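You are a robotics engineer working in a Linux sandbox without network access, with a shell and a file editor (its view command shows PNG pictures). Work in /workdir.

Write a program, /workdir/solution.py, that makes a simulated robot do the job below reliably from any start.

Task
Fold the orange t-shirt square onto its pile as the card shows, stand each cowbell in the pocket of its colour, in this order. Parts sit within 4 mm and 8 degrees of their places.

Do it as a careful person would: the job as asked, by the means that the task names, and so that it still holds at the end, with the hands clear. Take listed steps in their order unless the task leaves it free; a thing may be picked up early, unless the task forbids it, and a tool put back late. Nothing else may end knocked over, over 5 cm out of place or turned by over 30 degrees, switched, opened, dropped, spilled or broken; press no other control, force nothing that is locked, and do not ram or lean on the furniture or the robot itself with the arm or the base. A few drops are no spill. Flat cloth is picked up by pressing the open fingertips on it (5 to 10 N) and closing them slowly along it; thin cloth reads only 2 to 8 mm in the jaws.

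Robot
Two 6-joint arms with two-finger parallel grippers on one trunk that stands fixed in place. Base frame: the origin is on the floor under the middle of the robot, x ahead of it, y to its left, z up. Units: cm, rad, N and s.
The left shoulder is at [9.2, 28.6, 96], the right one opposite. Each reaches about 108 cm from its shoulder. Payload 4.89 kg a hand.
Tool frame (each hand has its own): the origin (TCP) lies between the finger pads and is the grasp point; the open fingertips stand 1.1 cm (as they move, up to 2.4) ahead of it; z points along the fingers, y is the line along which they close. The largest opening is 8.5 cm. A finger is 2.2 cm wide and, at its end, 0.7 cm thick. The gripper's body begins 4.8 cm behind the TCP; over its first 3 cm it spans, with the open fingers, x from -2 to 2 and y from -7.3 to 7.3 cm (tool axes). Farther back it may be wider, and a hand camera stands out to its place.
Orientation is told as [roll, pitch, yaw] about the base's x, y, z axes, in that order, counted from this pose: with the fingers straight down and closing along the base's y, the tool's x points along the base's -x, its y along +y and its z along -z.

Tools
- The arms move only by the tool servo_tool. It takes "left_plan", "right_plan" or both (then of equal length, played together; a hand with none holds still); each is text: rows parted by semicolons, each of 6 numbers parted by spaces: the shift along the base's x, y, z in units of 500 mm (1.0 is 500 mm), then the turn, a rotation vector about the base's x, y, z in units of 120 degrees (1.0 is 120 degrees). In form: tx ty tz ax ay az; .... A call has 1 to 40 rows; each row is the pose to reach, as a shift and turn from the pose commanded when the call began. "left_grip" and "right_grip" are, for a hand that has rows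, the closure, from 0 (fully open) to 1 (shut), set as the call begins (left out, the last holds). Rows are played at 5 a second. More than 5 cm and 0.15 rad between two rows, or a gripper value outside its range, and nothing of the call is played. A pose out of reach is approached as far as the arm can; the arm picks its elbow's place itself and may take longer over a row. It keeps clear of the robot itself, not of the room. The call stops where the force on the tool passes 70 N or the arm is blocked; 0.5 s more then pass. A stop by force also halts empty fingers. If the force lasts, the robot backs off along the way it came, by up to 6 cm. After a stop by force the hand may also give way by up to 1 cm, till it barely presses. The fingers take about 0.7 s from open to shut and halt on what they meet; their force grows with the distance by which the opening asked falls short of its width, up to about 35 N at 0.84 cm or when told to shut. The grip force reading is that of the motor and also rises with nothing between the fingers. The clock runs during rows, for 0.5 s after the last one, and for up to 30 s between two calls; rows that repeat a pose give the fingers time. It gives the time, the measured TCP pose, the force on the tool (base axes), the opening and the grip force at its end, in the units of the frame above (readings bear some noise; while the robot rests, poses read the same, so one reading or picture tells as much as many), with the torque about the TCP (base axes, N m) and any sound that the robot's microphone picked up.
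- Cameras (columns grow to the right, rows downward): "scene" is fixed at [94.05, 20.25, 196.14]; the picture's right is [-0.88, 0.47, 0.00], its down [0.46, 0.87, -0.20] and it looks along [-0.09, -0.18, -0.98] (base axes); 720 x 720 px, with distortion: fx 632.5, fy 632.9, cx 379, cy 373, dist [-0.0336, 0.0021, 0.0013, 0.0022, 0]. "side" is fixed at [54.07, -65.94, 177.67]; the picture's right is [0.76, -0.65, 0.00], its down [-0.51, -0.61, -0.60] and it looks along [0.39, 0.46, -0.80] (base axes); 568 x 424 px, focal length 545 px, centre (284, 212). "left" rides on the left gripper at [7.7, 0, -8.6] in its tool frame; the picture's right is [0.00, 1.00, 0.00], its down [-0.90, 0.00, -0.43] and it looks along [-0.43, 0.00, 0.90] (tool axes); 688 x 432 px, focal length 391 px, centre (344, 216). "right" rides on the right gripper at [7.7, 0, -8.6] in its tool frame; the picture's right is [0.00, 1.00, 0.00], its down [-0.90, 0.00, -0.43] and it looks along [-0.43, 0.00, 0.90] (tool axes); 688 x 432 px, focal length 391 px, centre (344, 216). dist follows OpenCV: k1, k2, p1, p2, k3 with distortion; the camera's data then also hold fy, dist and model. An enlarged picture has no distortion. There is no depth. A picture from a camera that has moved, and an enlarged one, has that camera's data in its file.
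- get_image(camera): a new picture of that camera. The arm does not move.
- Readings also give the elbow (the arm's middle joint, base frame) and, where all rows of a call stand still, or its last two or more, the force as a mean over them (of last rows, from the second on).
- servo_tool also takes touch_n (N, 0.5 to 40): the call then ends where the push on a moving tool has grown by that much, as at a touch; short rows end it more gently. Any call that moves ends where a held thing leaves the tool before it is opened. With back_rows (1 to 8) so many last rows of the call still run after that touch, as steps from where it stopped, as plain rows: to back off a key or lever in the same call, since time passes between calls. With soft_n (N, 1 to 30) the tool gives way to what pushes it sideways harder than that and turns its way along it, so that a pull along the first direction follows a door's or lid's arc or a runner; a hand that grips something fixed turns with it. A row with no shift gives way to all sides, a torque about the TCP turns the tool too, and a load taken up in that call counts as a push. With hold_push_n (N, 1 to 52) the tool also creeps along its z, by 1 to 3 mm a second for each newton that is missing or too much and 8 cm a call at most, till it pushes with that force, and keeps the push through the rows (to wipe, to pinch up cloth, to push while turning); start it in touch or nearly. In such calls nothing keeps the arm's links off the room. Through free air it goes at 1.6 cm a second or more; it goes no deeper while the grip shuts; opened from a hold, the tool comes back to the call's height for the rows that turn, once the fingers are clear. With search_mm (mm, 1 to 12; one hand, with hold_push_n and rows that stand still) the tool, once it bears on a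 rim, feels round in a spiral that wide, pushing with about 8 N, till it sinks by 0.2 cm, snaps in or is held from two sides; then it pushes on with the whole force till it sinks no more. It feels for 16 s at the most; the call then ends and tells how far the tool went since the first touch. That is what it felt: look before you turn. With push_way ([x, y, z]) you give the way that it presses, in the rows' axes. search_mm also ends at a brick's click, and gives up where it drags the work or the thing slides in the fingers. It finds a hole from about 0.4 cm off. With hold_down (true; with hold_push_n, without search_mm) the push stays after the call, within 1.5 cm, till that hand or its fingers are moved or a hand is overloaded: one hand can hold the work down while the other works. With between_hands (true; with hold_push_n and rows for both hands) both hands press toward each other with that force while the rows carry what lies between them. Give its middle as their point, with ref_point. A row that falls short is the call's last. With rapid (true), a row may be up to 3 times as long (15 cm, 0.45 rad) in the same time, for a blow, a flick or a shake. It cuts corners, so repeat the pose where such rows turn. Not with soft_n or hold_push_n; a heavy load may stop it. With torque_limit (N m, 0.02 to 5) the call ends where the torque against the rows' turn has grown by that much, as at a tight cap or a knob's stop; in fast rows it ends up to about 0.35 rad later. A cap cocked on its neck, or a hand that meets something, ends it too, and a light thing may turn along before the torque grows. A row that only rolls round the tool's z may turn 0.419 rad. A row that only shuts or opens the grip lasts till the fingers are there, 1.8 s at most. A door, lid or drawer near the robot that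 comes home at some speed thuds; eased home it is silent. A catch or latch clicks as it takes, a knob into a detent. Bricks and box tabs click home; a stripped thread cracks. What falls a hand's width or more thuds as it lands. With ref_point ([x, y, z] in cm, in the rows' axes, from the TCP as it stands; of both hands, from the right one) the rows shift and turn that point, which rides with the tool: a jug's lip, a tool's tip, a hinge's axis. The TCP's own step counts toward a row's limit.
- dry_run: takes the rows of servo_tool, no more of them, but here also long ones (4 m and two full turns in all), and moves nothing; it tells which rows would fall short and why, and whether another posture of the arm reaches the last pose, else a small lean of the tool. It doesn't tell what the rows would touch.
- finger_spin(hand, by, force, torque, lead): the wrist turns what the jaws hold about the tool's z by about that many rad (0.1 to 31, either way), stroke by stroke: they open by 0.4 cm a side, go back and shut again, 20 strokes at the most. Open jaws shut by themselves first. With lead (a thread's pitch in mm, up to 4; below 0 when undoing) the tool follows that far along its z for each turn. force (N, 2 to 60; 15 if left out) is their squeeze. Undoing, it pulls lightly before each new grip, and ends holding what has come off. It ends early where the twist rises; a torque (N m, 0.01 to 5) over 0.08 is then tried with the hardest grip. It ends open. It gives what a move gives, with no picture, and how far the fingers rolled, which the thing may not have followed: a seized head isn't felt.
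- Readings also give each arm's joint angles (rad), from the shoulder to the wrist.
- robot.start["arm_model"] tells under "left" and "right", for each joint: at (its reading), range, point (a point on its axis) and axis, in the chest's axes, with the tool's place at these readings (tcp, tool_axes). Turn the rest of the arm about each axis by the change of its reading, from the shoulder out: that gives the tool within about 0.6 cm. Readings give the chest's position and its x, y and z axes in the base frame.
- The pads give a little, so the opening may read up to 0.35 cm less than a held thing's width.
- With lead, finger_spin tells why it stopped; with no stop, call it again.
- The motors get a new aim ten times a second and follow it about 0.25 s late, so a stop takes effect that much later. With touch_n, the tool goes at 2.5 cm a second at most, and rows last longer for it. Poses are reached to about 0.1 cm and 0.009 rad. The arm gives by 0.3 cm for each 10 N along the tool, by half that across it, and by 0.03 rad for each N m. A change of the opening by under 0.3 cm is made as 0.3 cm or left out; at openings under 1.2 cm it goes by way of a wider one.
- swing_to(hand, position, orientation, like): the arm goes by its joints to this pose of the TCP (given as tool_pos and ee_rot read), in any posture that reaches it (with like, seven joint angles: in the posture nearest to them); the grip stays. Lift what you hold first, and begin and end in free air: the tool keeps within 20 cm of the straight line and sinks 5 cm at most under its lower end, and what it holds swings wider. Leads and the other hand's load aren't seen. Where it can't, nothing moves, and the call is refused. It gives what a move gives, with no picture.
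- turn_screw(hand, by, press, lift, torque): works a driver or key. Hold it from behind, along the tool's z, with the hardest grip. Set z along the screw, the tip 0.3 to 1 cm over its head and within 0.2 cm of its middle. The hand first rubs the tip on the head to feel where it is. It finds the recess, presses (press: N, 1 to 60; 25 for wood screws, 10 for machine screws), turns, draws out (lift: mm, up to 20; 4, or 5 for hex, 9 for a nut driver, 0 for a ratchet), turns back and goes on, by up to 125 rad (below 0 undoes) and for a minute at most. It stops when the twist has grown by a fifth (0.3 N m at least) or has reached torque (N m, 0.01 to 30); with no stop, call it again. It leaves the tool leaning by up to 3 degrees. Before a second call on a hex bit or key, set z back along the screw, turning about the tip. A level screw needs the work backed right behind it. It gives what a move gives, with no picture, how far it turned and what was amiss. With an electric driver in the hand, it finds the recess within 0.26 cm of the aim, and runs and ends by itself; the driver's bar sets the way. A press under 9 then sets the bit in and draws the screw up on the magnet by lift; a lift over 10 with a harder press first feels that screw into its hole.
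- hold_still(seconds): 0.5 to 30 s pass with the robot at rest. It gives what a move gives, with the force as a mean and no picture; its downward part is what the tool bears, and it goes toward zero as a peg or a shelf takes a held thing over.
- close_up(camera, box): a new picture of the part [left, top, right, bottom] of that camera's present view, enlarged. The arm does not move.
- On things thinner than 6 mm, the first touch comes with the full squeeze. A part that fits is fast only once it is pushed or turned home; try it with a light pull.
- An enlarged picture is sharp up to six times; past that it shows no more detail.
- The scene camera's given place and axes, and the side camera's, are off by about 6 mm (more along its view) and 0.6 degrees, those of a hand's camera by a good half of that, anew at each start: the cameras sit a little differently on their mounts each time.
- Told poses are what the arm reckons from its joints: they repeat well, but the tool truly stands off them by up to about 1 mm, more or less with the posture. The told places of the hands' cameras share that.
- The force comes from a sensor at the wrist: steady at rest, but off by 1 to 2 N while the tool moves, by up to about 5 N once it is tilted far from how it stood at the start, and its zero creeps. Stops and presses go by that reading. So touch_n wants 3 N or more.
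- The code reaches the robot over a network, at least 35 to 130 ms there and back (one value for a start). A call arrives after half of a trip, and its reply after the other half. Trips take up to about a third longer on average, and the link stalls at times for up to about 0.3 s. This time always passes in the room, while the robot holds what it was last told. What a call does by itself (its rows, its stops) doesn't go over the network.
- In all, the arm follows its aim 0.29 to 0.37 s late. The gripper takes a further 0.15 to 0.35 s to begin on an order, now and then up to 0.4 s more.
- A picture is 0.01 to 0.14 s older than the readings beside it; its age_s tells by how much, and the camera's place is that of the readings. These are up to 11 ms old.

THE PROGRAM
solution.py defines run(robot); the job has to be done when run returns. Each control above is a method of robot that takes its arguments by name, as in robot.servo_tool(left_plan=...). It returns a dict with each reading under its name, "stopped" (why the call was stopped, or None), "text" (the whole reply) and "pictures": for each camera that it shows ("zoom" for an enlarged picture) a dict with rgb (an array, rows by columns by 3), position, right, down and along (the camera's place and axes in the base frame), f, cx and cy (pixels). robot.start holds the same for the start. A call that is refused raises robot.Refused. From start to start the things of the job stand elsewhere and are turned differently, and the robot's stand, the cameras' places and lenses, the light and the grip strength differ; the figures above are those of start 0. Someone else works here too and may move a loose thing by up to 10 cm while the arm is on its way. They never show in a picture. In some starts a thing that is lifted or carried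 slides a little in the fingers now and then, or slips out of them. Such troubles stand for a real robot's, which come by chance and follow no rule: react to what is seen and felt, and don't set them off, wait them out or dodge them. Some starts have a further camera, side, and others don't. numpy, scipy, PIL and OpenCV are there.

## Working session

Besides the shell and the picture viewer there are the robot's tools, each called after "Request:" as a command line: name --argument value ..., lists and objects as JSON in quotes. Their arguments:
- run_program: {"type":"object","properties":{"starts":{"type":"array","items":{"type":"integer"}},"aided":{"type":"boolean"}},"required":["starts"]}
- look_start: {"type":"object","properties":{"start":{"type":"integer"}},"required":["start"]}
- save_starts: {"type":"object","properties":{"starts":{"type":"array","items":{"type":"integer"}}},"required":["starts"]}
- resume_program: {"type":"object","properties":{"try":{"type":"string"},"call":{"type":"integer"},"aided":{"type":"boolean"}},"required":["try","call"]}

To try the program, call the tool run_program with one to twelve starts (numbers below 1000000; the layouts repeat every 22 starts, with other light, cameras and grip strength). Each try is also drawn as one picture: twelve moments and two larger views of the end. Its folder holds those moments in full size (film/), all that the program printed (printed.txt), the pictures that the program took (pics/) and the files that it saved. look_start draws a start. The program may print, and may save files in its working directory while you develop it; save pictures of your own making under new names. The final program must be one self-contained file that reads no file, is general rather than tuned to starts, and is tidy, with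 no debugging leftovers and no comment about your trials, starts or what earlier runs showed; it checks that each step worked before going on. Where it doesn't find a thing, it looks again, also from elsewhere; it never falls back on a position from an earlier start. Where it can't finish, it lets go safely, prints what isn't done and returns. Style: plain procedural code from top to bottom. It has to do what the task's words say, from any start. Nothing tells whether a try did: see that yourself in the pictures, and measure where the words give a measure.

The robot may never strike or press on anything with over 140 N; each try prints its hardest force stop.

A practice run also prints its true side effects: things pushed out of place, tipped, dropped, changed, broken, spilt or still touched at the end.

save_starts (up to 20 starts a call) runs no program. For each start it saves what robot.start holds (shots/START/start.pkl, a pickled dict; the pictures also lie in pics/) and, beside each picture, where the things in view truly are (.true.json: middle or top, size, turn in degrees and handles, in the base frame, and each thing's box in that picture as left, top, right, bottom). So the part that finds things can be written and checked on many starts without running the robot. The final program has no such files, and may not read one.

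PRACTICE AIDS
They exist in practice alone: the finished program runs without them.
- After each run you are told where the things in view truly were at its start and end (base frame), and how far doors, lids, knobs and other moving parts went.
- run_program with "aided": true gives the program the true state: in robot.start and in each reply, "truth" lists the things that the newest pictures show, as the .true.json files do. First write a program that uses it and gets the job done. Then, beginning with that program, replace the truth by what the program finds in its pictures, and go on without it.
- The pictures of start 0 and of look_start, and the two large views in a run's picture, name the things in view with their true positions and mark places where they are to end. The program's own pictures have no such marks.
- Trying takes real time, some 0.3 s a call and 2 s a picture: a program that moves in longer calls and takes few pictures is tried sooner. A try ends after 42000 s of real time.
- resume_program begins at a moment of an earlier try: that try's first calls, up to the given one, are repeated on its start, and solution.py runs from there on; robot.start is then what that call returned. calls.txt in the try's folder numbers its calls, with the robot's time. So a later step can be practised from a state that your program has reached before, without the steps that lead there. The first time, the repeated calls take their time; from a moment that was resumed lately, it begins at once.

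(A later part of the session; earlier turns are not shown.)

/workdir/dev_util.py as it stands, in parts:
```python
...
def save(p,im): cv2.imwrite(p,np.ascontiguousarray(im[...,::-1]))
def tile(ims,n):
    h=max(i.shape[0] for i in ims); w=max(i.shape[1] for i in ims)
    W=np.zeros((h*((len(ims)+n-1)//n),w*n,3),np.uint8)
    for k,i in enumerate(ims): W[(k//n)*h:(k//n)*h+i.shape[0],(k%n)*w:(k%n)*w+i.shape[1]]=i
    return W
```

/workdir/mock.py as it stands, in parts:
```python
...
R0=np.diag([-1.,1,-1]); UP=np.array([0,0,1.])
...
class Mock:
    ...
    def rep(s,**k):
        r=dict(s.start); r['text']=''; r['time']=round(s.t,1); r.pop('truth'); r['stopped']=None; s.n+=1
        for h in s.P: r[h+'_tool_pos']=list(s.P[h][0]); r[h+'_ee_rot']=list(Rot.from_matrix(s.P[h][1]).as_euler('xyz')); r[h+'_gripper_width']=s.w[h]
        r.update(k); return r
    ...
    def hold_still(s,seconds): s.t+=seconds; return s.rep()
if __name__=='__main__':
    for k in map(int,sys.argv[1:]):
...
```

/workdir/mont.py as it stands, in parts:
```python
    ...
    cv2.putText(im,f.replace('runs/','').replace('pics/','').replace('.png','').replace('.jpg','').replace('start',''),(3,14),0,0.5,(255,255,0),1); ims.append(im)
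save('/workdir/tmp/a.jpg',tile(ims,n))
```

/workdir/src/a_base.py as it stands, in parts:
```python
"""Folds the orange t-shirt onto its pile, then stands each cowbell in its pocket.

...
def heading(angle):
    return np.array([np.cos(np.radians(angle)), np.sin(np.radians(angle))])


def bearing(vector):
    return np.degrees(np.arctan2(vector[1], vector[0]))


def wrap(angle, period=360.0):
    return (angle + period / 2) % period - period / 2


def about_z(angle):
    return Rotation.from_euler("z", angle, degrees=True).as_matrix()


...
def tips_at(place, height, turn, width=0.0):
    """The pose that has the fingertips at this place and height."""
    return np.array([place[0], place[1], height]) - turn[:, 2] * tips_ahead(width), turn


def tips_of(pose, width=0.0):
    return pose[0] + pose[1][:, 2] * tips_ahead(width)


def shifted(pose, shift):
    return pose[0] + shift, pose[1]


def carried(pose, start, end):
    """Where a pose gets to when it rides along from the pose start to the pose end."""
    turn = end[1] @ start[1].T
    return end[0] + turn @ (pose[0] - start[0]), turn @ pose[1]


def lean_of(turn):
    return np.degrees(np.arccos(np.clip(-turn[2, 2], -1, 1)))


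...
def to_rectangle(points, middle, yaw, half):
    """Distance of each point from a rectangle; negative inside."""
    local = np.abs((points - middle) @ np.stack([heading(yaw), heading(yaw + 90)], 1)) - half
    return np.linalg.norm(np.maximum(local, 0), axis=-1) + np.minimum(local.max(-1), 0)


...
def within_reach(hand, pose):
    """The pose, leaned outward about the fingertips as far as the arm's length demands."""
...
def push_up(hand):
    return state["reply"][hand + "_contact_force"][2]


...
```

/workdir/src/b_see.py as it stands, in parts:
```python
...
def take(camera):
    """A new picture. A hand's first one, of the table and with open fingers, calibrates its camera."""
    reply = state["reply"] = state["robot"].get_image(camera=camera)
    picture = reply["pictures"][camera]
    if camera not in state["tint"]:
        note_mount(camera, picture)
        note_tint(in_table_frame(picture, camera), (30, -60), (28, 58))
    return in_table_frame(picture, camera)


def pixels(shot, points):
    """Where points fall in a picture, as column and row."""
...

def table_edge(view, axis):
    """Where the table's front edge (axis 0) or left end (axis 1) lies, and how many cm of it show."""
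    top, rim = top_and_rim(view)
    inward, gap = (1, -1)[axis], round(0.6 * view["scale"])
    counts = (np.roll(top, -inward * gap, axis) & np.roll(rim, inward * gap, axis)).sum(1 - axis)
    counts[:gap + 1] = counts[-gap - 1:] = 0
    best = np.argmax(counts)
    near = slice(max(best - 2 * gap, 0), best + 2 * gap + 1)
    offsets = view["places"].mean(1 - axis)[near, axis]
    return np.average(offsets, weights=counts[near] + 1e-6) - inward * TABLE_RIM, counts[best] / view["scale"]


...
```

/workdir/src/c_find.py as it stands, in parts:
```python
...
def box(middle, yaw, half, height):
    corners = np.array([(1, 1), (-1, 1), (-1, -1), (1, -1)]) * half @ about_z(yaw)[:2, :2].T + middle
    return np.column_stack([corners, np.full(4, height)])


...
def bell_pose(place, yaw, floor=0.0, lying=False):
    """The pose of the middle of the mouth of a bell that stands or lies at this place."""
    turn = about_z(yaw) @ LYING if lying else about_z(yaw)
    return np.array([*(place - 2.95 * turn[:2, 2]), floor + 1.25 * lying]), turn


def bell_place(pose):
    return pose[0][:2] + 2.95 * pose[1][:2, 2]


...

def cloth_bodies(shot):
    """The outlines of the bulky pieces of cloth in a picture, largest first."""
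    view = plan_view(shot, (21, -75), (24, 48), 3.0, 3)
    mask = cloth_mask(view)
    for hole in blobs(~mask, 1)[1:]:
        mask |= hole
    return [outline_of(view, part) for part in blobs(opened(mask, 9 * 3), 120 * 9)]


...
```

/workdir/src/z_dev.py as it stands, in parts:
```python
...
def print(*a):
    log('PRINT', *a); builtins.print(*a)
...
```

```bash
        found += [(cost + awkwardness(hand, grasp), hand, grasp, width) for hand in HANDS if reaches(hand, grasp)]
    return [way[1:] for way in sorted(found, key=lambda way: way[0])]


def plan_carry(colour, goals):
    """The hand, its grasp, the bell's width and the first of the goals that it can be taken to, or None."""
    pose, points = state["bells"][colour], obstacles(colour)
    for hand, grasp, width in bell_grasps(pose):
        if has_room(hand, grasp, width + 2.0, points) and reaches(hand, backed(grasp, 8)):
            for goal in goals:
                there = carried(grasp, pose, goal)
                if has_room(hand, there, width + 1.1, points) and reaches(hand, shifted(there, UP * 8)):
                    return hand, grasp, width, goal
    return None


def pick_bell(colour, goals):
    """Looks at a bell from just above and takes it. Returns the plan for it, or None if it isn't in the hand."""
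    hand, grasp, width, _ = plan_carry(colour, goals)
    travel({hand: backed(grasp, 8)}, {hand: width + 2.0})
    shot, old = take(hand), state["bells"][colour]
    score, pose = fit_bell(shot, bell_place(old), 1.4, old[0][2] - 1.25 * (not stands(old)))
    if score < 0.4 or bell_colour(shot, pose) != colour or stands(pose) != stands(old):
        return None
    state["bells"][colour] = pose
    plan = plan_carry(colour, goals)
    if plan is None:
        return None
    hand, grasp, width, _ = plan
    if Rotation.from_matrix(grasp[1] @ state["aim"][hand][1].T).magnitude() > 0.3 or hand != shot["camera"]:
        travel({hand: backed(grasp, 8)}, {hand: width + 2.0})
    move({hand: [backed(grasp, 6)]})
    if move({hand: [grasp]}, step=0.5, hold=1, touch_n=6):
        set_fingers({hand: 0.0}, 4)
        if width - 1.4 < opening(hand) < width + 0.2:
            return plan
    let_go_of_bell(hand, width)
    return None


def let_go_of_bell(hand, width):
    set_fingers({hand: width + 1.1}, 3)
    move({hand: [backed(state["aim"][hand], 5), raised(backed(state["aim"][hand], 5))]}, step=3)


def carry_height(colour, start, end):
    """How far above the table a carried bell stays clear of what stands along its way."""
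    points = obstacles(colour)
    beside = to_segment(points[:, :2], start, end)
    return 1.5 + max(points[beside < 4.5, 2].max(initial=0), points[beside < 11, 2].max(initial=0) - 4)


def lower_bell(hand, pose):
    """Lowers the held bell till it touches. Returns how far above the pose that is, or None if nothing is there."""
    if move({hand: [shifted(pose, UP * 1.1)]}, step=0.5, touch_n=6):
        if move({hand: [shifted(pose, -UP * 0.7)]}, step=0.2, touch_n=4):
            return None
    return measured(hand)[0][2] - pose[0][2]


def held_bell(shot, hand, expected):
    """The pose of the bell in the hand, which may have slid or swung between the pads."""
    position, turn = measured(hand)
    shifts = grid(1.0, 0.05)[:, [0, 2, 1]] @ turn.T
    best = (0.3, expected)
    for swing in range(-24, 25, 2):
        swung = Rotation.from_rotvec(turn[:, 1] * np.radians(swing)).as_matrix()
        pose = carried(expected, (position, turn), (position, swung @ turn))
        scores = edge_match(shot, bell_outline(shot, pose), shifts)
        if scores.max() > best[0]:
            best = scores.max(), shifted(pose, shifts[scores.argmax()])
    return best[1]


def carry_bell(colour, goals, into_pocket=False):
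    """Takes a bell to the first of the goals that it can get to. Tells whether it was set down there."""
    plan = pick_bell(colour, goals)
    if plan is None:
        return False
    hand, grasp, width, goal = plan
    pose = state["bells"][colour]
    there = carried(grasp, pose, goal)
    height = carry_height(colour, bell_place(pose), bell_place(goal)) + 1.5 * (not stands(pose))
    way = [shifted(grasp, UP * max(1.5, height - pose[0][2])), shifted(there, UP * max(2.2, height - goal[0][2]))]
    done = move({hand: way + [shifted(there, UP * 2.2)]}, step=3, hold=1) and opening(hand) > 1.0
    if done and into_pocket:
        done = seat_held_bell(hand, colour, carried(pose, grasp, measured(hand)), goal)
    elif done:
        done = lower_bell(hand, there) is not None
    if not done and opening(hand) > 1.0:
        move({hand: [shifted(state["aim"][hand], -UP * 12)]}, step=0.4, touch_n=4)
    let_go_of_bell(hand, width)
    return done


def seat_held_bell(hand, colour, expected, goal):
    """Measures the held bell and the board in one picture, then feels the bell into its pocket."""
    shot = take(hand)
    board = fit_board(shot, state["board"], 0.8)
    if board is not None:
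        note_board(shot, board)
    yaw = state["board"][1] + 180 * (goal[1][:2, 0] @ heading(state["board"][1]) < 0)
    goal = pocket_pose(colour)[0], about_z(yaw)
    there = carried(measured(hand), held_bell(shot, hand, expected), goal)
    there = carried(state["aim"][hand], measured(hand), there)
    for offset in ((0, 0), (0.25, 0), (-0.25, 0), (0, 0.25), (0, -0.25), (0.3, 0.3), (-0.3, -0.3), (0.3, -0.3), (-0.3, 0.3)):
        pose = shifted(there, goal[1] @ (*offset, 0))
        move({hand: [shifted(pose, UP * 1.2)]}, step=1, hold=1)
        gap = lower_bell(hand, pose)
        if gap is None or gap < 0.25:
            return gap is not None
        move({hand: [shifted(state["aim"][hand], UP * 0.7)]})
    return False


def gap_to(areas, places):
    return np.min([to_rectangle(places, *area) for area in areas], axis=0)


def free_spots(colour, keep_off, near):
    """Places to set a bell down outside some areas: those near a place and with room round them first."""
    places = grid(34, 1.5)[:, :2] + (34, -34)
    points = obstacles(colour)
    room = np.min(np.linalg.norm(places[:, None] - points[points[:, 2] < 2, :2], axis=-1), 1)
    reach = np.min([np.linalg.norm(places - state["shoulder"][hand][:2], axis=1) for hand in HANDS], 0)
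    good = on_table(places, 3.0) & (room > 3.2) & (gap_to([(*state["board"], BOARD_HALF), *keep_off], places) > 3.2)
    cost = np.linalg.norm(places - near, axis=1) + 3 * np.maximum(0, 7 - room) + 2 * np.maximum(0, np.abs(reach - 70) - 16)
    return places[good][np.argsort(cost[good])][:40]


def set_aside(colour, keep_off, near=None):
    """Stands a bell on a free spot. One that lies so that it can't be stood up is first turned round."""
    pose = state["bells"][colour]
    spots = free_spots(colour, keep_off, bell_place(pose) if near is None else near)
    yaw = bearing(pose[1][:, 0] if stands(pose) else -pose[1][:, 2])
    turns = (0, 30, -30, 60, -60, 90, -90, 120, -120, 150, -150, 180)
    choices = [[bell_pose(spot, yaw + 90 * (not stands(pose)) + turn) for spot in spots for turn in turns]]
    if not stands(pose):
        inward = bearing(state["shoulder"][nearer_hand(bell_place(pose))][:2] - bell_place(pose))
        choices.append([bell_pose(spot, inward + turn, lying=True) for spot in spots for turn in turns[:5]])
    for goals in choices:
        if plan_carry(colour, goals):
            carry_bell(colour, goals)
            return True
    return False


# ---------------------------------------------------------------- sliding the board

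def board_way(start, end):
    return [(start[0] + (end[0] - start[0]) * share, start[1] + (end[1] - start[1]) * share) for share in np.linspace(0, 1, 9)]


def swept(start, end, offset):
    """The areas that the board, and a hand that holds it this far from its middle, pass over."""
    way = board_way(start, end)
    return ([(*board, BOARD_HALF) for board in way]
            + [(middle + offset * heading(yaw + 90), yaw, np.array([6.6, 1.5])) for middle, yaw in way])


def plan_slide(goal, points):
    """The hand, the offset of its grasp and its poses for sliding the board to a goal: past the fewest bells."""
    bells = np.array([bell_place(pose) for pose in state["bells"].values()])
    plans = []
    for offset in (0, 2.7, -2.7, 5.4, -5.4, 8.1, -8.1, 10.8, -10.8):
        hits = np.sum(gap_to(swept(state["board"], goal, offset), bells) < 2.4)
        for hand, side, lean in ((hand, side, lean) for hand in HANDS for side in (90, -90) for lean in (0, 18, 32)):
            poses = [tips_at(middle + offset * heading(yaw + 90), 0.5 + 0.018 * lean, grip_turn(yaw + side, lean), 6.6)
                     for middle, yaw in board_way(state["board"], goal)]
            if all(has_room(hand, pose, OPEN - 0.5, points) for pose in poses[::4]):
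                cost = 10 * hits + abs(offset) / 3 + lean / 6 + max(awkwardness(hand, pose) for pose in poses[::4])
                plans.append((cost, hand, offset, poses))
    return min(plans, key=lambda plan: plan[0])[1:] if plans else None


def slide_board(goal):
    """Looks at the board from just above, takes it across its width and slides it along the table."""
    hand, _, poses = plan_slide(goal, np.empty((0, 3)))
    travel({hand: backed(poses[0], 14)}, {hand: OPEN})
    shot = take(hand)
    board = fit_board(shot, state["board"], 1.0)
    if board is None:
        return
    note_board(shot, board)
    hand, _, poses = plan_slide(goal, np.empty((0, 3)))
    travel({hand: backed(poses[0], 7)}, {hand: OPEN - 0.5})
    if move({hand: poses[:1]}, step=0.5, touch_n=6):
        set_fingers({hand: 6.0}, 3)
        if opening(hand) > 6.15:
            move({hand: poses}, step=1.5, hold=1)
    set_fingers({hand: OPEN - 0.5}, 3)
    move({hand: [backed(state["aim"][hand], 7)]})


def board_refuge(area):
    """The place outside an area to which the board is slid with the least ado."""
    middle, yaw = state["board"]
    shifts = grid(40, 1.0)[:, :2]
    shifts = shifts[on_table(middle + shifts, 4.0)]
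    bells = np.array([bell_place(pose) for pose in state["bells"].values()])
    staying = bells[to_rectangle(bells, *area) > 3.0]
    reach = np.min([np.linalg.norm(middle + shifts - state["shoulder"][hand][:2], axis=1) for hand in HANDS], 0)
    best = (np.inf,)
    for turn in range(-90, 91, 10):
        rim = pieces(box(middle, yaw + turn, BOARD_HALF, 0), True, 2.0)[:, 0, :2] + shifts[:, None]
        overhang = np.maximum(rim[..., 1].max(1), -3 * rim[..., 0].min(1)).clip(0)
        hits = np.zeros((len(shifts), len(staying)), bool)
        for share in np.linspace(0, 1, 6):
            hits |= to_rectangle(staying - share * shifts[:, None], middle, yaw + share * turn, BOARD_HALF) < 2.4
        cost = np.linalg.norm(shifts, axis=1) + abs(turn) / 4 + 8 * hits.sum(1) + 1.5 * overhang + 2 * (reach - 88).clip(0)
        cost[(to_rectangle(rim, *area).min(1) < 0.7) | (overhang > 7.5)] = np.inf
        if cost.min() < best[0]:
            best = cost.min(), middle + shifts[cost.argmin()], yaw + turn
    if np.isinf(best[0]):
        raise Trouble("there is no room on the table to fold the shirt")
    return best[1:]


def arrange(goal_of_board, keep_off):
    """Slides the board to where the function goal_of_board says, and takes the bells out of its way and the areas."""
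    for _ in range(16):
        goal, areas = goal_of_board(), []
        if goal is not None:
            plan = plan_slide(goal, np.empty((0, 3)))
            if plan is None:
                raise Trouble("the board is out of reach")
            areas = swept(state["board"], goal, plan[1])
        blocking = [colour for colour, pose in state["bells"].items()
                    if areas and gap_to(areas, bell_place(pose)) < 2.4 or keep_off and gap_to(keep_off, bell_place(pose)) < 2.6]
        if blocking:
            if not any(set_aside(colour, areas + keep_off) for colour in blocking):
                raise Trouble("a cowbell is in the way and cannot be moved")
        elif goal is not None:
            slide_board(goal)
        else:
            return
        survey()
    raise Trouble("the board and the cowbells don't get to their places")


def clear_area(area):
    def refuge():
        inside = to_rectangle(slab(*state["board"], BOARD_HALF, 0)[:, :2], *area).min() < -0.3
        if inside and "board's home" not in state:
            state["board's home"] = state["board"]
        return board_refuge(area) if inside else None

    arrange(refuge, [area])


def put_board_back():
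    def home():
        middle, yaw = state.get("board's home", state["board"])
        astray = np.linalg.norm(middle - state["board"][0]) > 1.5 or abs(yaw - state["board"][1]) > 6
        return (middle, yaw) if astray else None

    arrange(home, [])


# ---------------------------------------------------------------- the bells into their pockets

def check_pockets():
    """Looks at the board from close by and notes which bells stand in their pockets."""
    shot = look(state["board"][0], 34, 12, min(state["board"][1] + np.array([0, 180]), key=lambda yaw: abs(wrap(
        yaw - bearing(state["board"][0] - state["shoulder"][nearer_hand(state["board"][0])][:2])))))
    board = fit_board(shot, state["board"], 1.0) or spot_board(shot)
    if board is None:
        return False
    note_board(shot, board)
    for colour in list(state["seated"]):
        goal = pocket_pose(colour)
        score, pose = fit_bell(shot, bell_place(goal), 1.0, POCKET_FLOOR)
        off, turned = np.linalg.norm(pose[0] - goal[0]), abs(wrap(bearing(pose[1][:, 0]) - board[1], 180))
        if score < 0.35 or not stands(pose) or off > 0.4 or turned > 9 or bell_colour(shot, pose) != colour:
            state["seated"].remove(colour)
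    return True


def seat_bells():
    for _ in range(24):
        waiting = [colour for colour in COLOURS if colour not in state["seated"] and colour in state["bells"]]
        if not waiting:
            if check_pockets() and len(state["seated"]) == len(COLOURS):
                return
        for colour in waiting:
            pocket = pocket_pose(colour)
            goals = [pocket, (pocket[0], about_z(180) @ pocket[1])]
            if stands(state["bells"][colour]) and plan_carry(colour, goals):
                if carry_bell(colour, goals, into_pocket=True):
                    state["seated"].add(colour)
                break
        else:
            any(set_aside(colour, [], state["board"][0]) for colour in waiting)
        survey()
    raise Trouble("not in their pockets: " + ", ".join(sorted(set(COLOURS) - state["seated"])))
E
cat > src/e_shirt.py <<'E'


# ---------------------------------------------------------------- pinching cloth

def look_at_shirt(middle, half, height, distance=50):
    """The outline of the shirt round a place; it is sought from higher up and by the other hand if need be."""
    hand = nearer_hand(np.asarray(middle))
    for hand, more in ((hand, 0), (hand, 8), (HANDS[hand == "left"], 4)):
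        outline = shirt_outline(look(middle, distance + more, 12, 0.0, hand), middle, half + 2 * more, height)
        if outline is not None:
            return outline
    raise Trouble("the shirt cannot be found")


def edge_line(outline, axis, sign, low, high):
    """The straight line along one side of an outline, as its coordinate on an axis by the other coordinate."""
    marks = np.arange(low, high, 0.5)
    near = np.abs(outline[:, 1 - axis] - marks[:, None]) < 0.3
    kept = near.any(1)
    if kept.sum() < 6:
        raise Trouble("the shirt doesn't lie as it should")
    values = sign * np.where(near, sign * outline[:, axis], -np.inf).max(1)
    for _ in range(3):
        line = np.poly1d(np.polyfit(marks[kept], values[kept], 1))
        misses = np.abs(values - line(marks))
        kept = misses < max(0.3, np.percentile(misses[kept], 85))
    return line


def extreme(outline, toward):
    """The middle of the part of an outline that lies farthest toward a bearing."""
    ahead = outline @ heading(toward)
    return outline[ahead > ahead.max() - 0.4].mean(0)


def pinch(grasps):
    """Presses open fingertips on the cloth and shuts them. Each grasp is place, turn, opening and cloth height."""
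    poses = {}
    for hand, (place, turn, width, height) in grasps.items():
        turn = within_reach(hand, tips_at(place, height, turn))[1]
        poses[hand] = tips_at(place, height + 0.011 * lean_of(turn), turn, width)
    travel({hand: shifted(pose, UP * 6) for hand, pose in poses.items()}, {hand: grasps[hand][2] for hand in grasps}, hold=2)
    free = {hand: push_up(hand) for hand in poses}
    move({hand: [shifted(pose, UP * 1.5), pose] for hand, pose in poses.items()}, step=3, hold=2)
    for last in (False, False, False, True):
        lack = {hand: 7.0 - (push_up(hand) - free[hand]) for hand in poses}
        poses = {hand: shifted(pose, -UP * 0.03 * lack[hand]) for hand, pose in poses.items()}
        if last or max(lack.values()) < 5.5:
            break
        move({hand: [pose] for hand, pose in poses.items()}, hold=2)
    play({hand: [backed(pose, (tips_ahead(0) - tips_ahead(grasps[hand][2])) * share) for share in (0.25, 0.5, 0.75, 1)]
          for hand, pose in poses.items()}, dict.fromkeys(poses, 0.0))
    if max(opening(hand) for hand in poses) > 0.9:
        set_fingers(dict.fromkeys(poses, 0.0))
    if min(opening(hand) for hand in poses) >= 0.1:
        return True
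    let_go(poses)
    return False


def let_go(hands, width=3.0):
    """Opens the fingers a little and draws them off the cloth."""
    play({hand: [shifted(state["aim"][hand], UP * 0.06 * row) for row in (1, 2, 3)] for hand in hands}, dict.fromkeys(hands, width))
    move({hand: [shifted(backed(state["aim"][hand], 4), UP * rise) for rise in (2, 8)] for hand in hands})


def draw_cloth(ways, step, hold=0):
    """Moves hands that hold the cloth; each way is a pair of poses for the left and the right hand."""
    if not move({hand: [pair[index] for pair in ways] for index, hand in enumerate(HANDS)}, step=step, hold=hold):
        raise Trouble("the shirt was lost on the way")


def turned(yaw, forward=0.0, left=0.0):
    """Fingers closing across the bearing yaw, leaned to the table's left and then away from the robot."""
    return leaning(forward, 0) @ leaning(left, 90) @ grip_turn(yaw)


# ---------------------------------------------------------------- folding

def spread_shirt(line):
    """Lifts the heap by a sleeve and the other shoulder, and draws it over the table's edge so that it lies open."""
    for _ in range(4):
        middle = state["heap"].mean(0)
        state["heap"] = shirt_outline(look(middle, 38, 8, hand="right"), middle, 22, 0.8)
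        if state["heap"] is None or np.linalg.norm(state["heap"].mean(0) - middle) > 5:
            survey_cloth()
            continue
        sleeve, shoulder = heap_ends(state["heap"])
        axis = bearing(shoulder - sleeve)
        local = about_z(axis)[:2, :2]
        places = sleeve + local @ (2.2, -2.1), shoulder + local @ (-1.3, 1.0)
        if pinch({"left": (places[0], grip_turn(axis - 3.5, 15), 5.0, 0.1), "right": (places[1], grip_turn(axis + 138.5, 15), 5.0, 0.15)}):
            break
    else:
        raise Trouble("the shirt cannot be picked up")
    del state["heap"]

    def both(x, height, half, forward, inward=10):
        return tuple(tips_at((x, line + side * half), height, turned(-90 * side, forward, -inward * side)) for side in (1, -1))

    lifted = tuple(shifted(state["aim"][hand], UP * 18) for hand in HANDS)
    draw_cloth([lifted, both(8, 34, 22, 0, 20), both(-6, 32, 22, 0), both(-5, 24, 22, 0), both(12, 16, 22, 0),
                both(29, 11, 22, 20), both(29, 8, 21, 25), both(22, 1, 20, 25)], 4.2)
    let_go(HANDS, 3.5)


def lay_face_down(line, front):
    """Lifts the shirt by one side, lays it face down along the table and folds that side in."""
    for attempt in range(3):
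        outline = look_at_shirt((18, line), 30, 0.4)
        collar = outline[outline[:, 0] > outline[:, 0].max() - 2.5, 1]
        neck = np.clip((collar.max() + collar.min()) / 2, line - 2, line + 2)
        width = 4.5 + 0.5 * attempt
        hem = extreme(outline[outline[:, 0] < outline[:, 0].min() + 9], 135) + (1.4, -0.7)
        shoulder = np.array([edge_line(outline, 0, 1, neck + 12, neck + 17)(neck + 15) - 1.8 - 0.3 * attempt, neck + 15])
        if pinch({"left": (hem, grip_turn(0, 33), 3.5, 0.05), "right": (shoulder, grip_turn(0, 12), width, -0.05)}):
            break
    else:
        raise Trouble("the spread shirt cannot be picked up")
    ways = [(tips_at(hem, 10, grip_turn(0, 33)), tips_at(shoulder, 10, grip_turn(0, 12)))]
    for share, height, half in ((0.25, 23, 15), (0.6, 36, 16.5), (1.0, 44, 17)):
        middle = (hem + shoulder) / 2 * (1 - share) + np.array([18, line + 1]) * share
        apart, turn = half * heading(180 - 90 * share), grip_turn(-90 * share)
        ways.append((tips_at(middle + apart, height, leaning(25 * (1 - share), 0) @ turn),
                     tips_at(middle - apart, height, leaning(20 * (1 - share), 45) @ turn)))
    flaps = np.array([6.05, 7.3 - width / 2])

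    def both(beyond, height, forward):
        """Both hands, each this far beyond the crease and this high; these may differ between the hands."""
        return tuple(tips_at((front + x, line + 1 + 19.9 * side), z, turned(-90, forward))
                     for x, z, side in np.broadcast(beyond, height, (1, -1)))

    ways += [both(15.6, 44, 0)] + [both(x - flaps, z, forward) for x, z, forward in (
        (37.6, 43, 55), (38.6, 34.5, 55), (21.6, 17, 45), (4, 4, 45), (0, 1.3, 45))]
    draw_cloth(ways, 4.1)
    draw_cloth([both(-flaps * np.cos(share * np.pi), 1 + 0.7 * flaps * np.sin(share * np.pi) + 0.3 * share, 45 - 85 * share)
                for share in (0.25, 0.5, 0.75, 1)], 2, hold=1)
    let_go(HANDS)


def fold_far_side(line):
    """Folds the far side and its sleeve in, by the hem's corner and the sleeve's tip."""
    for attempt in range(3):
        outline = look_at_shirt((18, line), 30, 0.4)
        collar, hem = outline[:, 1].min(), outline[:, 1].max()
        near = edge_line(outline, 0, -1, collar + 9, hem - 3)
        side = edge_line(outline, 0, 1, hem - 12, hem - 2.5)(hem - 1.5)
        corner = np.array([side - 0.75 - 0.4 * attempt, edge_line(outline, 1, 1, side - 8, side - 1.5)(side - 1) - 1.3])
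        tip = extreme(outline, 0)
        grasps = {"left": (corner, grip_turn(-90), 3.5, 0.0), "right": (tip - (0.75 + 0.4 * attempt, 0), grip_turn(90), 3.5, -0.05)}
        flips, edges = (45, 45), (side, tip[0])
        if lean_of(within_reach("right", tips_at(tip, 0, grip_turn(90)))[1]) > 7:
            outward = bearing(tip - state["shoulder"]["right"][:2])
            grasps["right"] = tip - (1.4 + 0.4 * attempt, 0), grip_turn(outward, 15), 3.5, -0.05
            flips, edges = (45, 20), (side, tip[0] - 4)
        if pinch(grasps):
            break
    else:
        raise Trouble("the shirt's far side cannot be picked up")

    def over(hand, edge, flip, share):
        place = grasps[hand][0]
        radius = (place[0] - (2 * (near(place[1]) + FOLDED[1] - 0.8) - edge + 1.9)) / 2
        height = 0.5 + 0.7 * radius * np.sin(share * np.pi) + 0.9 * share
        return tips_at(place - (radius * (1 - np.cos(share * np.pi)), 0), height, leaning(flip * share, 0) @ state["aim"][hand][1])

    draw_cloth([[over(*hold, share) for hold in zip(HANDS, edges, flips)] for share in (0.15, 0.3, 0.5, 0.7, 0.85, 1)], 3, hold=1)
    let_go(HANDS)


def fold_in_half(line):
    """Brings collar and hem together with the collar on top, which turns the print up."""
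    for attempt in range(3):
        outline = look_at_shirt((13, line), 28, 0.6, 46)
        collar, hem = outline[:, 1].min(), outline[:, 1].max()
        near, far = edge_line(outline, 0, -1, collar + 9, hem - 3), edge_line(outline, 0, 1, collar + 16, hem - 3)
        middle = (near + far) / 2
        hem = edge_line(outline, 1, 1, near(hem) + 2, far(hem) - 2)(middle(hem))
        width = 4.2 + 0.4 * attempt
        places = [np.array([x, outline[np.abs(outline[:, 0] - x) < 1.1, 1].min() - 0.7 + width / 2])
                  for x in middle(collar) + np.array([7.0, -7.0])]
        order = HANDS if reaches("left", tips_at(places[0], 0, grip_turn(0, 10))) else HANDS[::-1]
        grasps = {hand: (place, leaning(7, 90) @ grip_turn(0, lean), width, 0.1) for hand, place, lean in zip(order, places, (10, 38))}
        if pinch(grasps):
            break
    else:
        raise Trouble("the shirt's collar cannot be picked up")

    def over(hand, share):
        (x, start), turn = grasps[hand][:2]
        y = start + (hem - 0.7 - (start + width / 2 - collar) - start) * share
        flip = (42, 27)[order.index(hand)] * min(1, 2 * share)
        return tips_at((x + middle(y) - middle(start), y), 0.4 + 2 * share + 12.5 * np.sin(np.pi * share) ** 0.8, leaning(flip, -90) @ turn)

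    draw_cloth([[over(hand, share) for hand in HANDS] for share in (0.04, 0.12, 0.25, 0.5, 0.75, 0.88, 0.96, 0.9999)], 3, hold=1)
    let_go(HANDS)


# ---------------------------------------------------------------- onto the pile

def find_pile():
    for distance in (42, 54):
        middle = state["pile"][0]
        pile = pile_rectangle(look(middle, distance, 8, hand="right"), middle)
        if pile is not None:
            state["pile"] = pile
            if np.linalg.norm(pile[0] - middle) < 5:
                return
    if pile is None:
        raise Trouble("the pile cannot be found")


def approach(start):
    """The curve on which the folded shirt comes to the pile's left side: its places and the collar's bearings."""
    middle, yaw, _ = state["pile"]
    bend = middle + 0.55 * np.linalg.norm(start - middle) * heading(yaw + 90)
    shares = np.linspace(0, 1, 13)[:, None]
    places = (1 - shares) ** 2 * start + 2 * shares * (1 - shares) * bend + shares ** 2 * middle
    return places, np.array([bearing(way) + 90 for way in (1 - shares) * (bend - start) + shares * (middle - bend)])


def pressing_poses(middle, yaw, height):
    """Both shut hands on opposite corners of the folded shirt, whose collar points to the bearing yaw."""
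    return tuple(tips_at(middle + 8.2 * side * heading(yaw + 50), height,
                         leaning(12, yaw + 140 + 90 * side) @ grip_turn(yaw - 45 - 90 * side)) for side in (1, -1))


def turn_folded_shirt(packet):
    """Presses on two corners of the folded shirt and slides it round, to where its way to the pile begins."""
    pile = state["pile"]
    best = (np.inf,)
    for start in grid(24, 1.5)[:, :2] + packet[0]:
        yaw = approach(start)[1][0]
        leans = [lean_of(within_reach(hand, pose)[1]) for hand, pose in zip(HANDS, pressing_poses(start, yaw, 1))] if (
            12.5 < start[0] < 26 and start[1] < packet[0][1] - 4 and to_rectangle(start, *pile) > 17) else [90]
        cost = abs(wrap(yaw - pile[1])) / 2 + np.linalg.norm(start - pile[0]) / 3 + max(0, max(leans) - 14) + 50 * (max(leans) > 80)
        if cost < best[0]:
            best = cost, start, yaw
    _, start, yaw = best
    turn = wrap(yaw - packet[1])
    travel(dict(zip(HANDS, pressing_poses(*packet[:2], 8))), dict.fromkeys(HANDS, 0.0))
    move({hand: [pose] for hand, pose in zip(HANDS, pressing_poses(*packet[:2], 1.6))}, step=3)
    play({hand: [state["aim"][hand]] * 6 for hand in HANDS}, hold_push_n=10)
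    height = np.mean([tips_of(state["aim"][hand])[2] for hand in HANDS])
    ways = [pressing_poses(packet[0] + (start - packet[0]) * share, packet[1] + turn * share, height) for share in np.linspace(0, 1, 7)[1:]]
    move({hand: [pair[index] for pair in ways] for index, hand in enumerate(HANDS)}, step=1.8, hold=1, hold_push_n=10)
    move({hand: [shifted(state["aim"][hand], UP * 9)] for hand in HANDS}, step=3)
    return start, yaw


def draw_onto_pile(packet, rise=9.0, tilt=40):
    """Pinches the folded shirt's right side, trails it onto the pile and lays that side down on the pile's edge."""
    middle, yaw, half = packet
    place = middle - (half[1] + 0.8 - 2.5) * heading(yaw + 90)
    if not pinch({"right": (place, grip_turn(yaw), 5.0, 0.6)}):
        return False
    free = 2 * half[1] - 1.8
    slope = np.hypot(rise, 0.75 * rise)
    lead = free - slope + 0.75 * rise - half[1]
    places, yaws = approach(middle)

    def hand_at(middle, yaw, lead, height, tilt):
        return tips_at(middle - lead * heading(yaw + 90), height, leaning(tilt, yaw + 90) @ grip_turn(yaw))

    way = [hand_at(middle, yaw, half[1] - 2, 2.5, 0), hand_at(middle, yaw, half[1] - 2.5, 0.8 * rise, 20)]
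    for place, yaw in zip(places[2:], yaws[2:]):
        climbed = np.clip((24 - np.linalg.norm(place - places[-1])) / 12, 0, 1)
        way.append(hand_at(place, yaw, lead, rise + PILE_HEIGHT * climbed, tilt))
    for share in (0.6, 0.3, 0.0):
        height = 1.6 + (rise - 1.6) * share
        way.append(hand_at(place, yaw, lead + (half[1] - 1.8 - lead) * (1 - share ** 2), PILE_HEIGHT + height, tilt))
    if not move({"right": way}, step=2.5, hold=1):
        raise Trouble("the folded shirt was lost on its way to the pile")
    let_go(["right"])
    return True


def put_on_pile(line):
    find_pile()
    packet = rectangle_of(look_at_shirt((12, line + 9), 20, 1.0, 42), 90)
    middle, yaw = turn_folded_shirt(packet)
    for _ in range(3):
        if draw_onto_pile(rectangle_of(look_at_shirt(middle, 20, 1.0, 42), yaw)):
            return
    raise Trouble("the folded shirt cannot be picked up")
E
cat > src/f_run.py <<'E'


# ---------------------------------------------------------------- the job

def choose_workplace():
    """The line across the table about which the shirt is folded, and how far from the front edge its crease lies."""
    pile_left = box(*state["pile"], 0)[:, 1].max()
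    left, right = (state["shoulder"][hand][:2] for hand in HANDS)

    def strain(line):
        def beyond(shoulder, x, y, reach):
            return max(0.0, np.linalg.norm((x, line + y) - shoulder) - reach)

        collar = min(beyond(left, 18, -21, 93) + beyond(right, 4, 18, 100),
                     1 + beyond(left, 4, -21, 98) + beyond(right, 18, 18, 97) + beyond(right, 18, -21, 94))
        return (beyond(right, 28, 15, 98) + beyond(left, 26, 19, 92) + beyond(right, 33, -9, 92) / 2 + collar
                + max(0.0, line + 54) / 3 + abs(line - (left[1] + right[1]) / 2) / 20)

    line = min(np.arange(pile_left + 28, -30, 0.5), key=strain)
    return line, 2.4 if strain(line) < 5 else 1.4


def fold_shirt():
    line, front = choose_workplace()
    clear_area((np.array([14, line - 2]), 0.0, np.array([24, 27.5])))
    spread_shirt(line)
    lay_face_down(line, front)
    fold_far_side(line)
    fold_in_half(line)
    put_on_pile(line)


def run(robot):
    state.clear()
    state.update(robot=robot, reply=robot.start, tint={}, mount={}, seated=set())
    first_survey()
    fold_shirt()
    survey()
    put_board_back()
    seat_bells()
    travel({})
E
sed -i 's/^PILE_HEIGHT = 4.1/FOLDED = np.array([22.0, 18.0])\nPILE_HEIGHT = 4.1/' src/a_base.py
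cat > build.sh <<'E'
#!/bin/bash
cd /workdir; CORE="src/a_base.py src/b_see.py src/c_find.py src/d_things.py src/e_shirt.py src/f_run.py"
if [ "$1" = final ]; then cat $CORE > solution.py; else cat $CORE src/z_dev.py src/$1.py > solution.py; fi
python3 -m py_compile solution.py && wc -l solution.py
E
chmod +x build.sh
cat > src/x_bells.py <<'E'

def wrap_log(name, show):
    f = globals()[name]
    def wrapped(*a, **k):
        r = f(*a, **k)
        try: show(r, *a, **k)
        except Exception as e: log('showfail', name, repr(e))
        return r
    globals()[name] = wrapped
def tb(c):
    try: return true(c + ' cowbell')
    except KeyError: return np.full(3, np.nan), 0, 0
wrap_log('survey', lambda r, *a: log('SURVEY board', state['board'][0], state['board'][1], *['%s%s%s' % (c[:3], np.round(bell_place(p), 1).tolist(), '' if stands(p) else ' LYING') for c, p in state['bells'].items()], 'seated', len(state['seated'])))
wrap_log('choose_workplace', lambda r: log('WORKPLACE', r[0], r[1], 'base y', r[0] + state['origin'][1], 'pile', *state['pile']))
wrap_log('carry_bell', lambda r, c, *a, **k: log('CARRIED', c, r, k))
wrap_log('lower_bell', lambda r, *a: log('LOWER', r))
wrap_log('pick_bell', lambda r, c, g: log('PICK', c, None if r is None else (r[0], round(lean_of(r[1][1])), r[2], np.round(bell_place(r[3]), 1).tolist())))
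def show_held(r, shot, hand, exp):
    c = min(COLOURS, key=lambda c: np.linalg.norm(tb(c)[0] - r[0] - 2.9 * UP)); t = tb(c); R = measured(hand)[1]
    log('HELD', c, 'fit-exp', (r[0] - exp[0]) @ R, 'swing', np.degrees(Rotation.from_matrix(R.T @ r[1] @ exp[1].T @ R).as_rotvec()[1]), 'true-exp', (t[0] - exp[0] - 2.9 * exp[1][:, 2]) @ R, 'tilt', t[2],
        'true-fit', (t[0] - r[0] - 2.9 * r[1][:, 2]) @ R, 'board true-fit', (true('prize board')[0][:2] - state['board'][0]) @ R[:2] if 'prize board' in DEV['truth'] else '')
wrap_log('held_bell', show_held)
wrap_log('check_pockets', lambda r: log('CHECK', r, sorted(state['seated'])))
def body():
    first_survey()
    line, front = choose_workplace()
    clear_area((np.array([14, line - 2]), 0.0, np.array([24, 27.5])))
    log('CLEARED'); take('scene')
    put_board_back()
    seat_bells()
    travel({})
def run(robot):
    robot = Proxy(robot); state.clear(); state.update(robot=robot, reply=robot.start, tint={}, mount={}, seated=set())
    try: body()
    except Exception: log(traceback.format_exc())
E
./build.sh x_bells
```

```text
1532 solution.py
```

```bash
cd /workdir; cat > mock2.py <<'E'
"""offline audit with idealised perception: python3 mock2.py [-v] [-b] starts"""
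import sys,os,time,traceback,numpy as np,cv2
from mock import Mock,K,R0,Rot
from dev_util import load,tile,save
PARTS='a_base b_see c_find d_things e_shirt f_run'.split()
def dense(P): 
    P=np.array(P+P[:1],float); r=np.concatenate([[0],np.cumsum(np.linalg.norm(np.diff(P,axis=0),axis=1))]); t=np.arange(0,r[-1],.15); return np.stack([np.interp(t,r,P[:,i]) for i in(0,1)],1)
def go(k,verbose,bells_only):
    G={}; exec(compile(''.join(open('/workdir/src/%s.py'%p).read() for p in PARTS),'core','exec'),G); st=G['state']; m=Mock(k); T=m.T; g=type('g',(),G)
    W={}; ev=[]
    def tf(n): t=T[n]; return (st['axes'].T@(np.array(t['centre'])-st['origin']))[:2],t['yaw']-g.bearing(st['axes'][:,0]) if 'yaw' in t else 0
    def init():
        if W: return
        W['board']=tf('prize board'); W['home']=W['board']; W['bells']={c:g.bell_pose(*tf(c+' cowbell')) for c in g.COLOURS}; W['bells0']=dict(W['bells']); W['heap']=tf('orange t-shirt')[0]; W['held']=None; W['stage']=0
        PILES={0:(19,-99,14),3:(15,-98,-7),4:(21,-101,-2),5:(15,-97,9),6:(18,-92,10),7:(18,-95,-10),9:(18,-100,0),13:(22,-89,20),14:(20,-85,5),15:(18,-102,0),16:(20,-88,0),17:(20,-95,0),19:(18,-94,0),21:(18,-91,0)}
        n=[n for n in T if 'folded' in n]; W['pile']=(tf(n[0])[0],g.wrap(tf(n[0])[1]+90,180),np.array([10.9,9.1])) if n else (np.array(PILES[k%22][:2],float),PILES[k%22][2],np.array([10.9,9.1]))
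    def inview(sh,p): uv=g.pixels(sh,np.array([*p,2.])); return 15<uv[0]<673 and 15<uv[1]<(420 if abs(uv[0]-344)<110 else 265)
    def spot_board(sh): init(); return W['board'] if inview(sh,W['board'][0]) else None
    def near(p): return min(W['bells'],key=lambda c:np.linalg.norm(g.bell_place(W['bells'][c])-p))
    G.update(note_mount=lambda *a:None,table_edge=(lambda f:lambda v,a:f(v,a) if 'left' not in st['tint'] and 'right' not in st['tint'] else (0.,0.))(G['table_edge']),spot_board=spot_board,fit_board=lambda *a:W['board'],pocket_colours=lambda *a:list(g.COLOURS),
      spot_bell=lambda sh,c,*a:(1,W['bells'][c]) if inview(sh,g.bell_place(W['bells'][c])) else (0,None),spot_bell_on_board=lambda *a:(0,None),fit_bell=lambda sh,p,*a:(1,W['bells'][near(p)]),bell_colour=lambda sh,pose:near(g.bell_place(pose)),held_bell=lambda sh,h,e:e,
      pile_rectangle=lambda *a:W['pile'])
    nt=G['note_tint']; G['note_tint']=lambda sh,*a:nt(sh,*a) if sh['camera']=='scene' else st['tint'].update({sh['camera']:0})
    circle=lambda c,r:np.array([c+r*g.heading(a) for a in range(0,360,4)])
    G['cloth_bodies']=lambda sh:[dense(g.box(*W['pile'],0)[:,:2].tolist()),circle(W['heap'],9)]
    th={0:0,3:4,4:41,8:26,10:-2,11:-5,13:9,14:37,16:10,18:38,19:15,21:20}.get(k%22,20)
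    G['heap_ends']=lambda o:(W['heap']+12*g.heading(90+th),W['heap']+11*g.heading(th-83))
    def shirt(sh,middle,half,h):
        s=W['stage']; L,F=W.get('line',(0,0))
        if s==0: return circle(W['heap'],10)
        if s==1: return dense([(4,15.5),(21,16),(22,22),(28,17),(32,7),(34,6),(33,0),(34,-6),(32,-7),(28,-17),(22,-22),(21,-16),(4,-16.5)])+(0,L)
        if s==2: return dense([(0,22),(24.5,22),(25,-2),(29,-2),(32.5,-9),(22,-18),(14,-21),(2,-21),(0,-18)])+(F,L)
        if s==3: return dense([(0,22),(18,22),(18,-18),(14,-21),(3,-21),(0,-18)])+(F,L)
        if s==4: return dense([(0,22),(18.5,22),(18.5,0),(0,0)])+(F,L)
        return dense(g.box(*W['turned'],np.array([11,9.2]),0)[:,:2].tolist())
    G['shirt_outline']=shirt
    def after(name,fn):
        f=G[name]
        def w(*a,**kw): r=f(*a,**kw); fn(r,*a); return r
        G[name]=w
    for i,n in enumerate(['spread_shirt','lay_face_down','fold_far_side','fold_in_half']): after(n,lambda r,*a,i=i:W.update(stage=i+1))
    after('turn_folded_shirt',lambda r,*a:(W.update(stage=5,turned=r),ev.append('start %s yaw %.0f (pile %.0f, %.0f cm)'%(np.round(r[0]).tolist(),r[1],W['pile'][1],np.linalg.norm(r[0]-W['pile'][0])))))
    after('choose_workplace',lambda r:(W.update(line=r),ev.append('line %.1f (base %.0f) front %.1f'%(r[0],r[0]+st['origin'][1],r[1]))))
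    after('clear_area',lambda r,*a:W.update(cleared=(W['board'],dict(W['bells']))))
    after('carry_bell',lambda r,c,*a:ev.append(c[:2]+('' if r else '!')))
    after('slide_board',lambda r,goal:ev.append('board'))
    pinch=G['pinch']
    def pinch2(gr):
        ev.append('P'+'/'.join('%s%d>%d'%(h[0],g.lean_of(x[1]),g.lean_of(g.within_reach(h,g.tips_at(x[0],x[3],x[1]))[1])) for h,x in gr.items())); return pinch(gr)
    G['pinch']=pinch2
    servo=m.servo_tool
    def pose(h): p,R=m.P[h]; return st['axes'].T@(p-st['origin']),st['axes'].T@R@R0
    def servo2(**kw):
        before={h:pose(h) for h in m.P}; w0=dict(m.w); servo(**kw); stopped=None
        for h in m.P:
            H=W.get('held')
            if H and H[0]==h:
                if m.w[h]>H[2]+.2 and h+'_grip' in kw: W['held']=None
                else:
                    m.w[h]=H[2]
                    if H[1]=='board':
                        b=g.carried((np.array([*W['board'][0],0]),g.about_z(W['board'][1])),before[h],pose(h)); W['board']=(b[0][:2],W['board'][1]+g.wrap(g.bearing(b[1][:,0])-W['board'][1]))
                    else:
                        b=g.carried(W['bells'][H[1]],before[h],pose(h)); fl=1.8 if g.to_rectangle(b[0][:2],*W['board'],g.BOARD_HALF)<0 else 0
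                        if b[0][2]<fl-.01: m.P[h]=(m.P[h][0]+[0,0,fl-b[0][2]],m.P[h][1]); b=g.shifted(b,g.UP*(fl-b[0][2])); stopped='touch'
                        W['bells'][H[1]]=b
            elif W and m.w[h]<w0[h]-.5:
                p=pose(h)[0]; c=near(p[:2]); caller=[f.name for f in traceback.extract_stack()]
                if 'pick_bell' in caller and p[2]<7: W['held']=(h,c,2.0 if w0[h]<5 else 3.0); m.w[h]=W['held'][2]
                elif 'slide_board' in caller and p[2]<4: W['held']=(h,'board',6.5); m.w[h]=6.5
        return m.rep(stopped=stopped,**{h+'_contact_force':[0,0,7. if g.tips_of(pose(h))[2]<1.5 else 0] for h in m.P})
    m.servo_tool=servo2
    if bells_only:
        for n in('spread_shirt','lay_face_down','fold_far_side','fold_in_half','put_on_pile'): G[n]=lambda *a:st.pop('heap',0)
    t=time.time(); err=''
    G['print']=lambda *a:ev.append('PRINT '+' '.join(map(str,a)))
    try: G['run'](m)
    except Exception as e: err=repr(e) if isinstance(e,G['Trouble']) else traceback.format_exc()[-700:]
    print('== %d sim %.0f s, %d calls, cpu %.0f:'%(k,m.t,m.n,time.time()-t),' '.join(ev),err)
    for i in m.issues[:(99 if verbose else 5)]: print('     ',i[:150])
    im=np.full((240,400,3),60,np.uint8); P=lambda q:(np.stack([10-np.asarray(q)[...,1],72-np.asarray(q)[...,0]],-1)*3).astype(np.int32)
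    poly=lambda q,c:cv2.polylines(im,[P(q)],True,c,1)
    poly(g.box((34,-61),0,(34,61),0),(200,200,200)); poly(g.box(*W['pile'],0),(255,128,0)); poly(circle(W['heap'],10),(255,128,0)); poly(g.box(*W['home'],g.BOARD_HALF,0),(120,120,120))
    if 'line' in W: poly(g.box((14,W['line'][0]-2),0,(24,27.5),0),(0,200,0))
    b,bs=W.get('cleared',(W['board'],W['bells'])); poly(g.box(*b,g.BOARD_HALF,0),(255,255,0))
    for c in bs: poly(circle(g.bell_place(bs[c]),1.7),(255,255,255)); poly([g.bell_place(bs[c]),g.bell_place(W['bells0'][c])],(120,120,255))
    if 'turned' in W: poly(g.box(*W['turned'],(11,9),0),(255,0,255))
    cv2.putText(im,str(k),(5,15),0,.5,(255,255,0)); return im
if __name__=='__main__':
    A=sys.argv[1:]; save('/workdir/tmp/a.jpg',tile([go(int(k),'-v' in A,'-b' in A) for k in A if k[0]!='-'],5))
E
time python3 mock2.py -b $(seq 0 21)
```

```text
== 0 sim 205 s, 223 calls, cpu 5: line -59.5 (base -11) front 2.4 re go board board go si re gr bl 
== 1 sim 235 s, 245 calls, cpu 5: line -52.8 (base -14) front 2.4 gr re bl board board go si re gr bl 
== 2 sim 202 s, 223 calls, cpu 5: line -52.4 (base -14) front 2.4 si go board board go si re gr bl 
== 3 sim 269 s, 267 calls, cpu 6: line -38.6 (base -24) front 1.4 si re go bl board board go si re gr bl 
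== 4 sim 203 s, 223 calls, cpu 6: line -52.5 (base -9) front 1.4 gr bl board board go si re gr bl 
== 5 sim 162 s, 183 calls, cpu 3: line -58.3 (base 1) front 2.4 si re go si re gr bl 
== 6 sim 210 s, 223 calls, cpu 4: line -53.1 (base -3) front 2.4 re bl board board go si re gr bl 
== 7 sim 198 s, 223 calls, cpu 4: line -54.1 (base -11) front 2.4 re bl board board go si re gr bl 
== 8 sim 211 s, 223 calls, cpu 4: line -46.3 (base -9) front 2.4 re go board board go si re gr bl 
== 9 sim 245 s, 267 calls, cpu 5: line -53.4 (base -11) front 1.4 gr re go bl board board go si re gr bl 
== 10 sim 243 s, 245 calls, cpu 5: line -47.3 (base -19) front 2.4 si re go board board go si re gr bl 
== 11 sim 212 s, 223 calls, cpu 4: line -53.9 (base -14) front 2.4 re bl board board go si re gr bl 
== 12 sim 193 s, 201 calls, cpu 3: line -50.5 (base -21) front 2.4 re board board go si re gr bl 
== 13 sim 286 s, 282 calls, cpu 5: line -45.7 (base -31) front 1.4 gr re go bl board board go si re gr bl 
== 14 sim 303 s, 319 calls, cpu 6: line -47.0 (base 11) front 1.4 gr si re go bl board board go si re gr bl 
== 15 sim 178 s, 201 calls, cpu 3: line -54.4 (base -15) front 2.4 re board board go si re gr bl 
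== 16 sim 332 s, 337 calls, cpu 6: line -30.4 (base -69) front 1.4 gr si re go bl board board go si re gr bl 
== 17 sim 313 s, 313 calls, cpu 6: line -38.4 (base -23) front 1.4 gr si re go bl board board go si re gr bl 
== 18 sim 202 s, 223 calls, cpu 4: line -51.7 (base -17) front 2.4 gr re board board go si re gr bl 
== 19 sim 271 s, 291 calls, cpu 9: line -42.9 (base -10) front 1.4 gr re go bl board board go si re gr bl 
== 20 sim 213 s, 223 calls, cpu 4: line -51.0 (base -13) front 2.4 si bl board board go si re gr bl 
== 21 sim 219 s, 223 calls, cpu 4: line -52.4 (base -19) front 2.4 gr go board board go si re gr bl 
real	1m47.294s
user	1m45.571s
sys	0m1.919s
```

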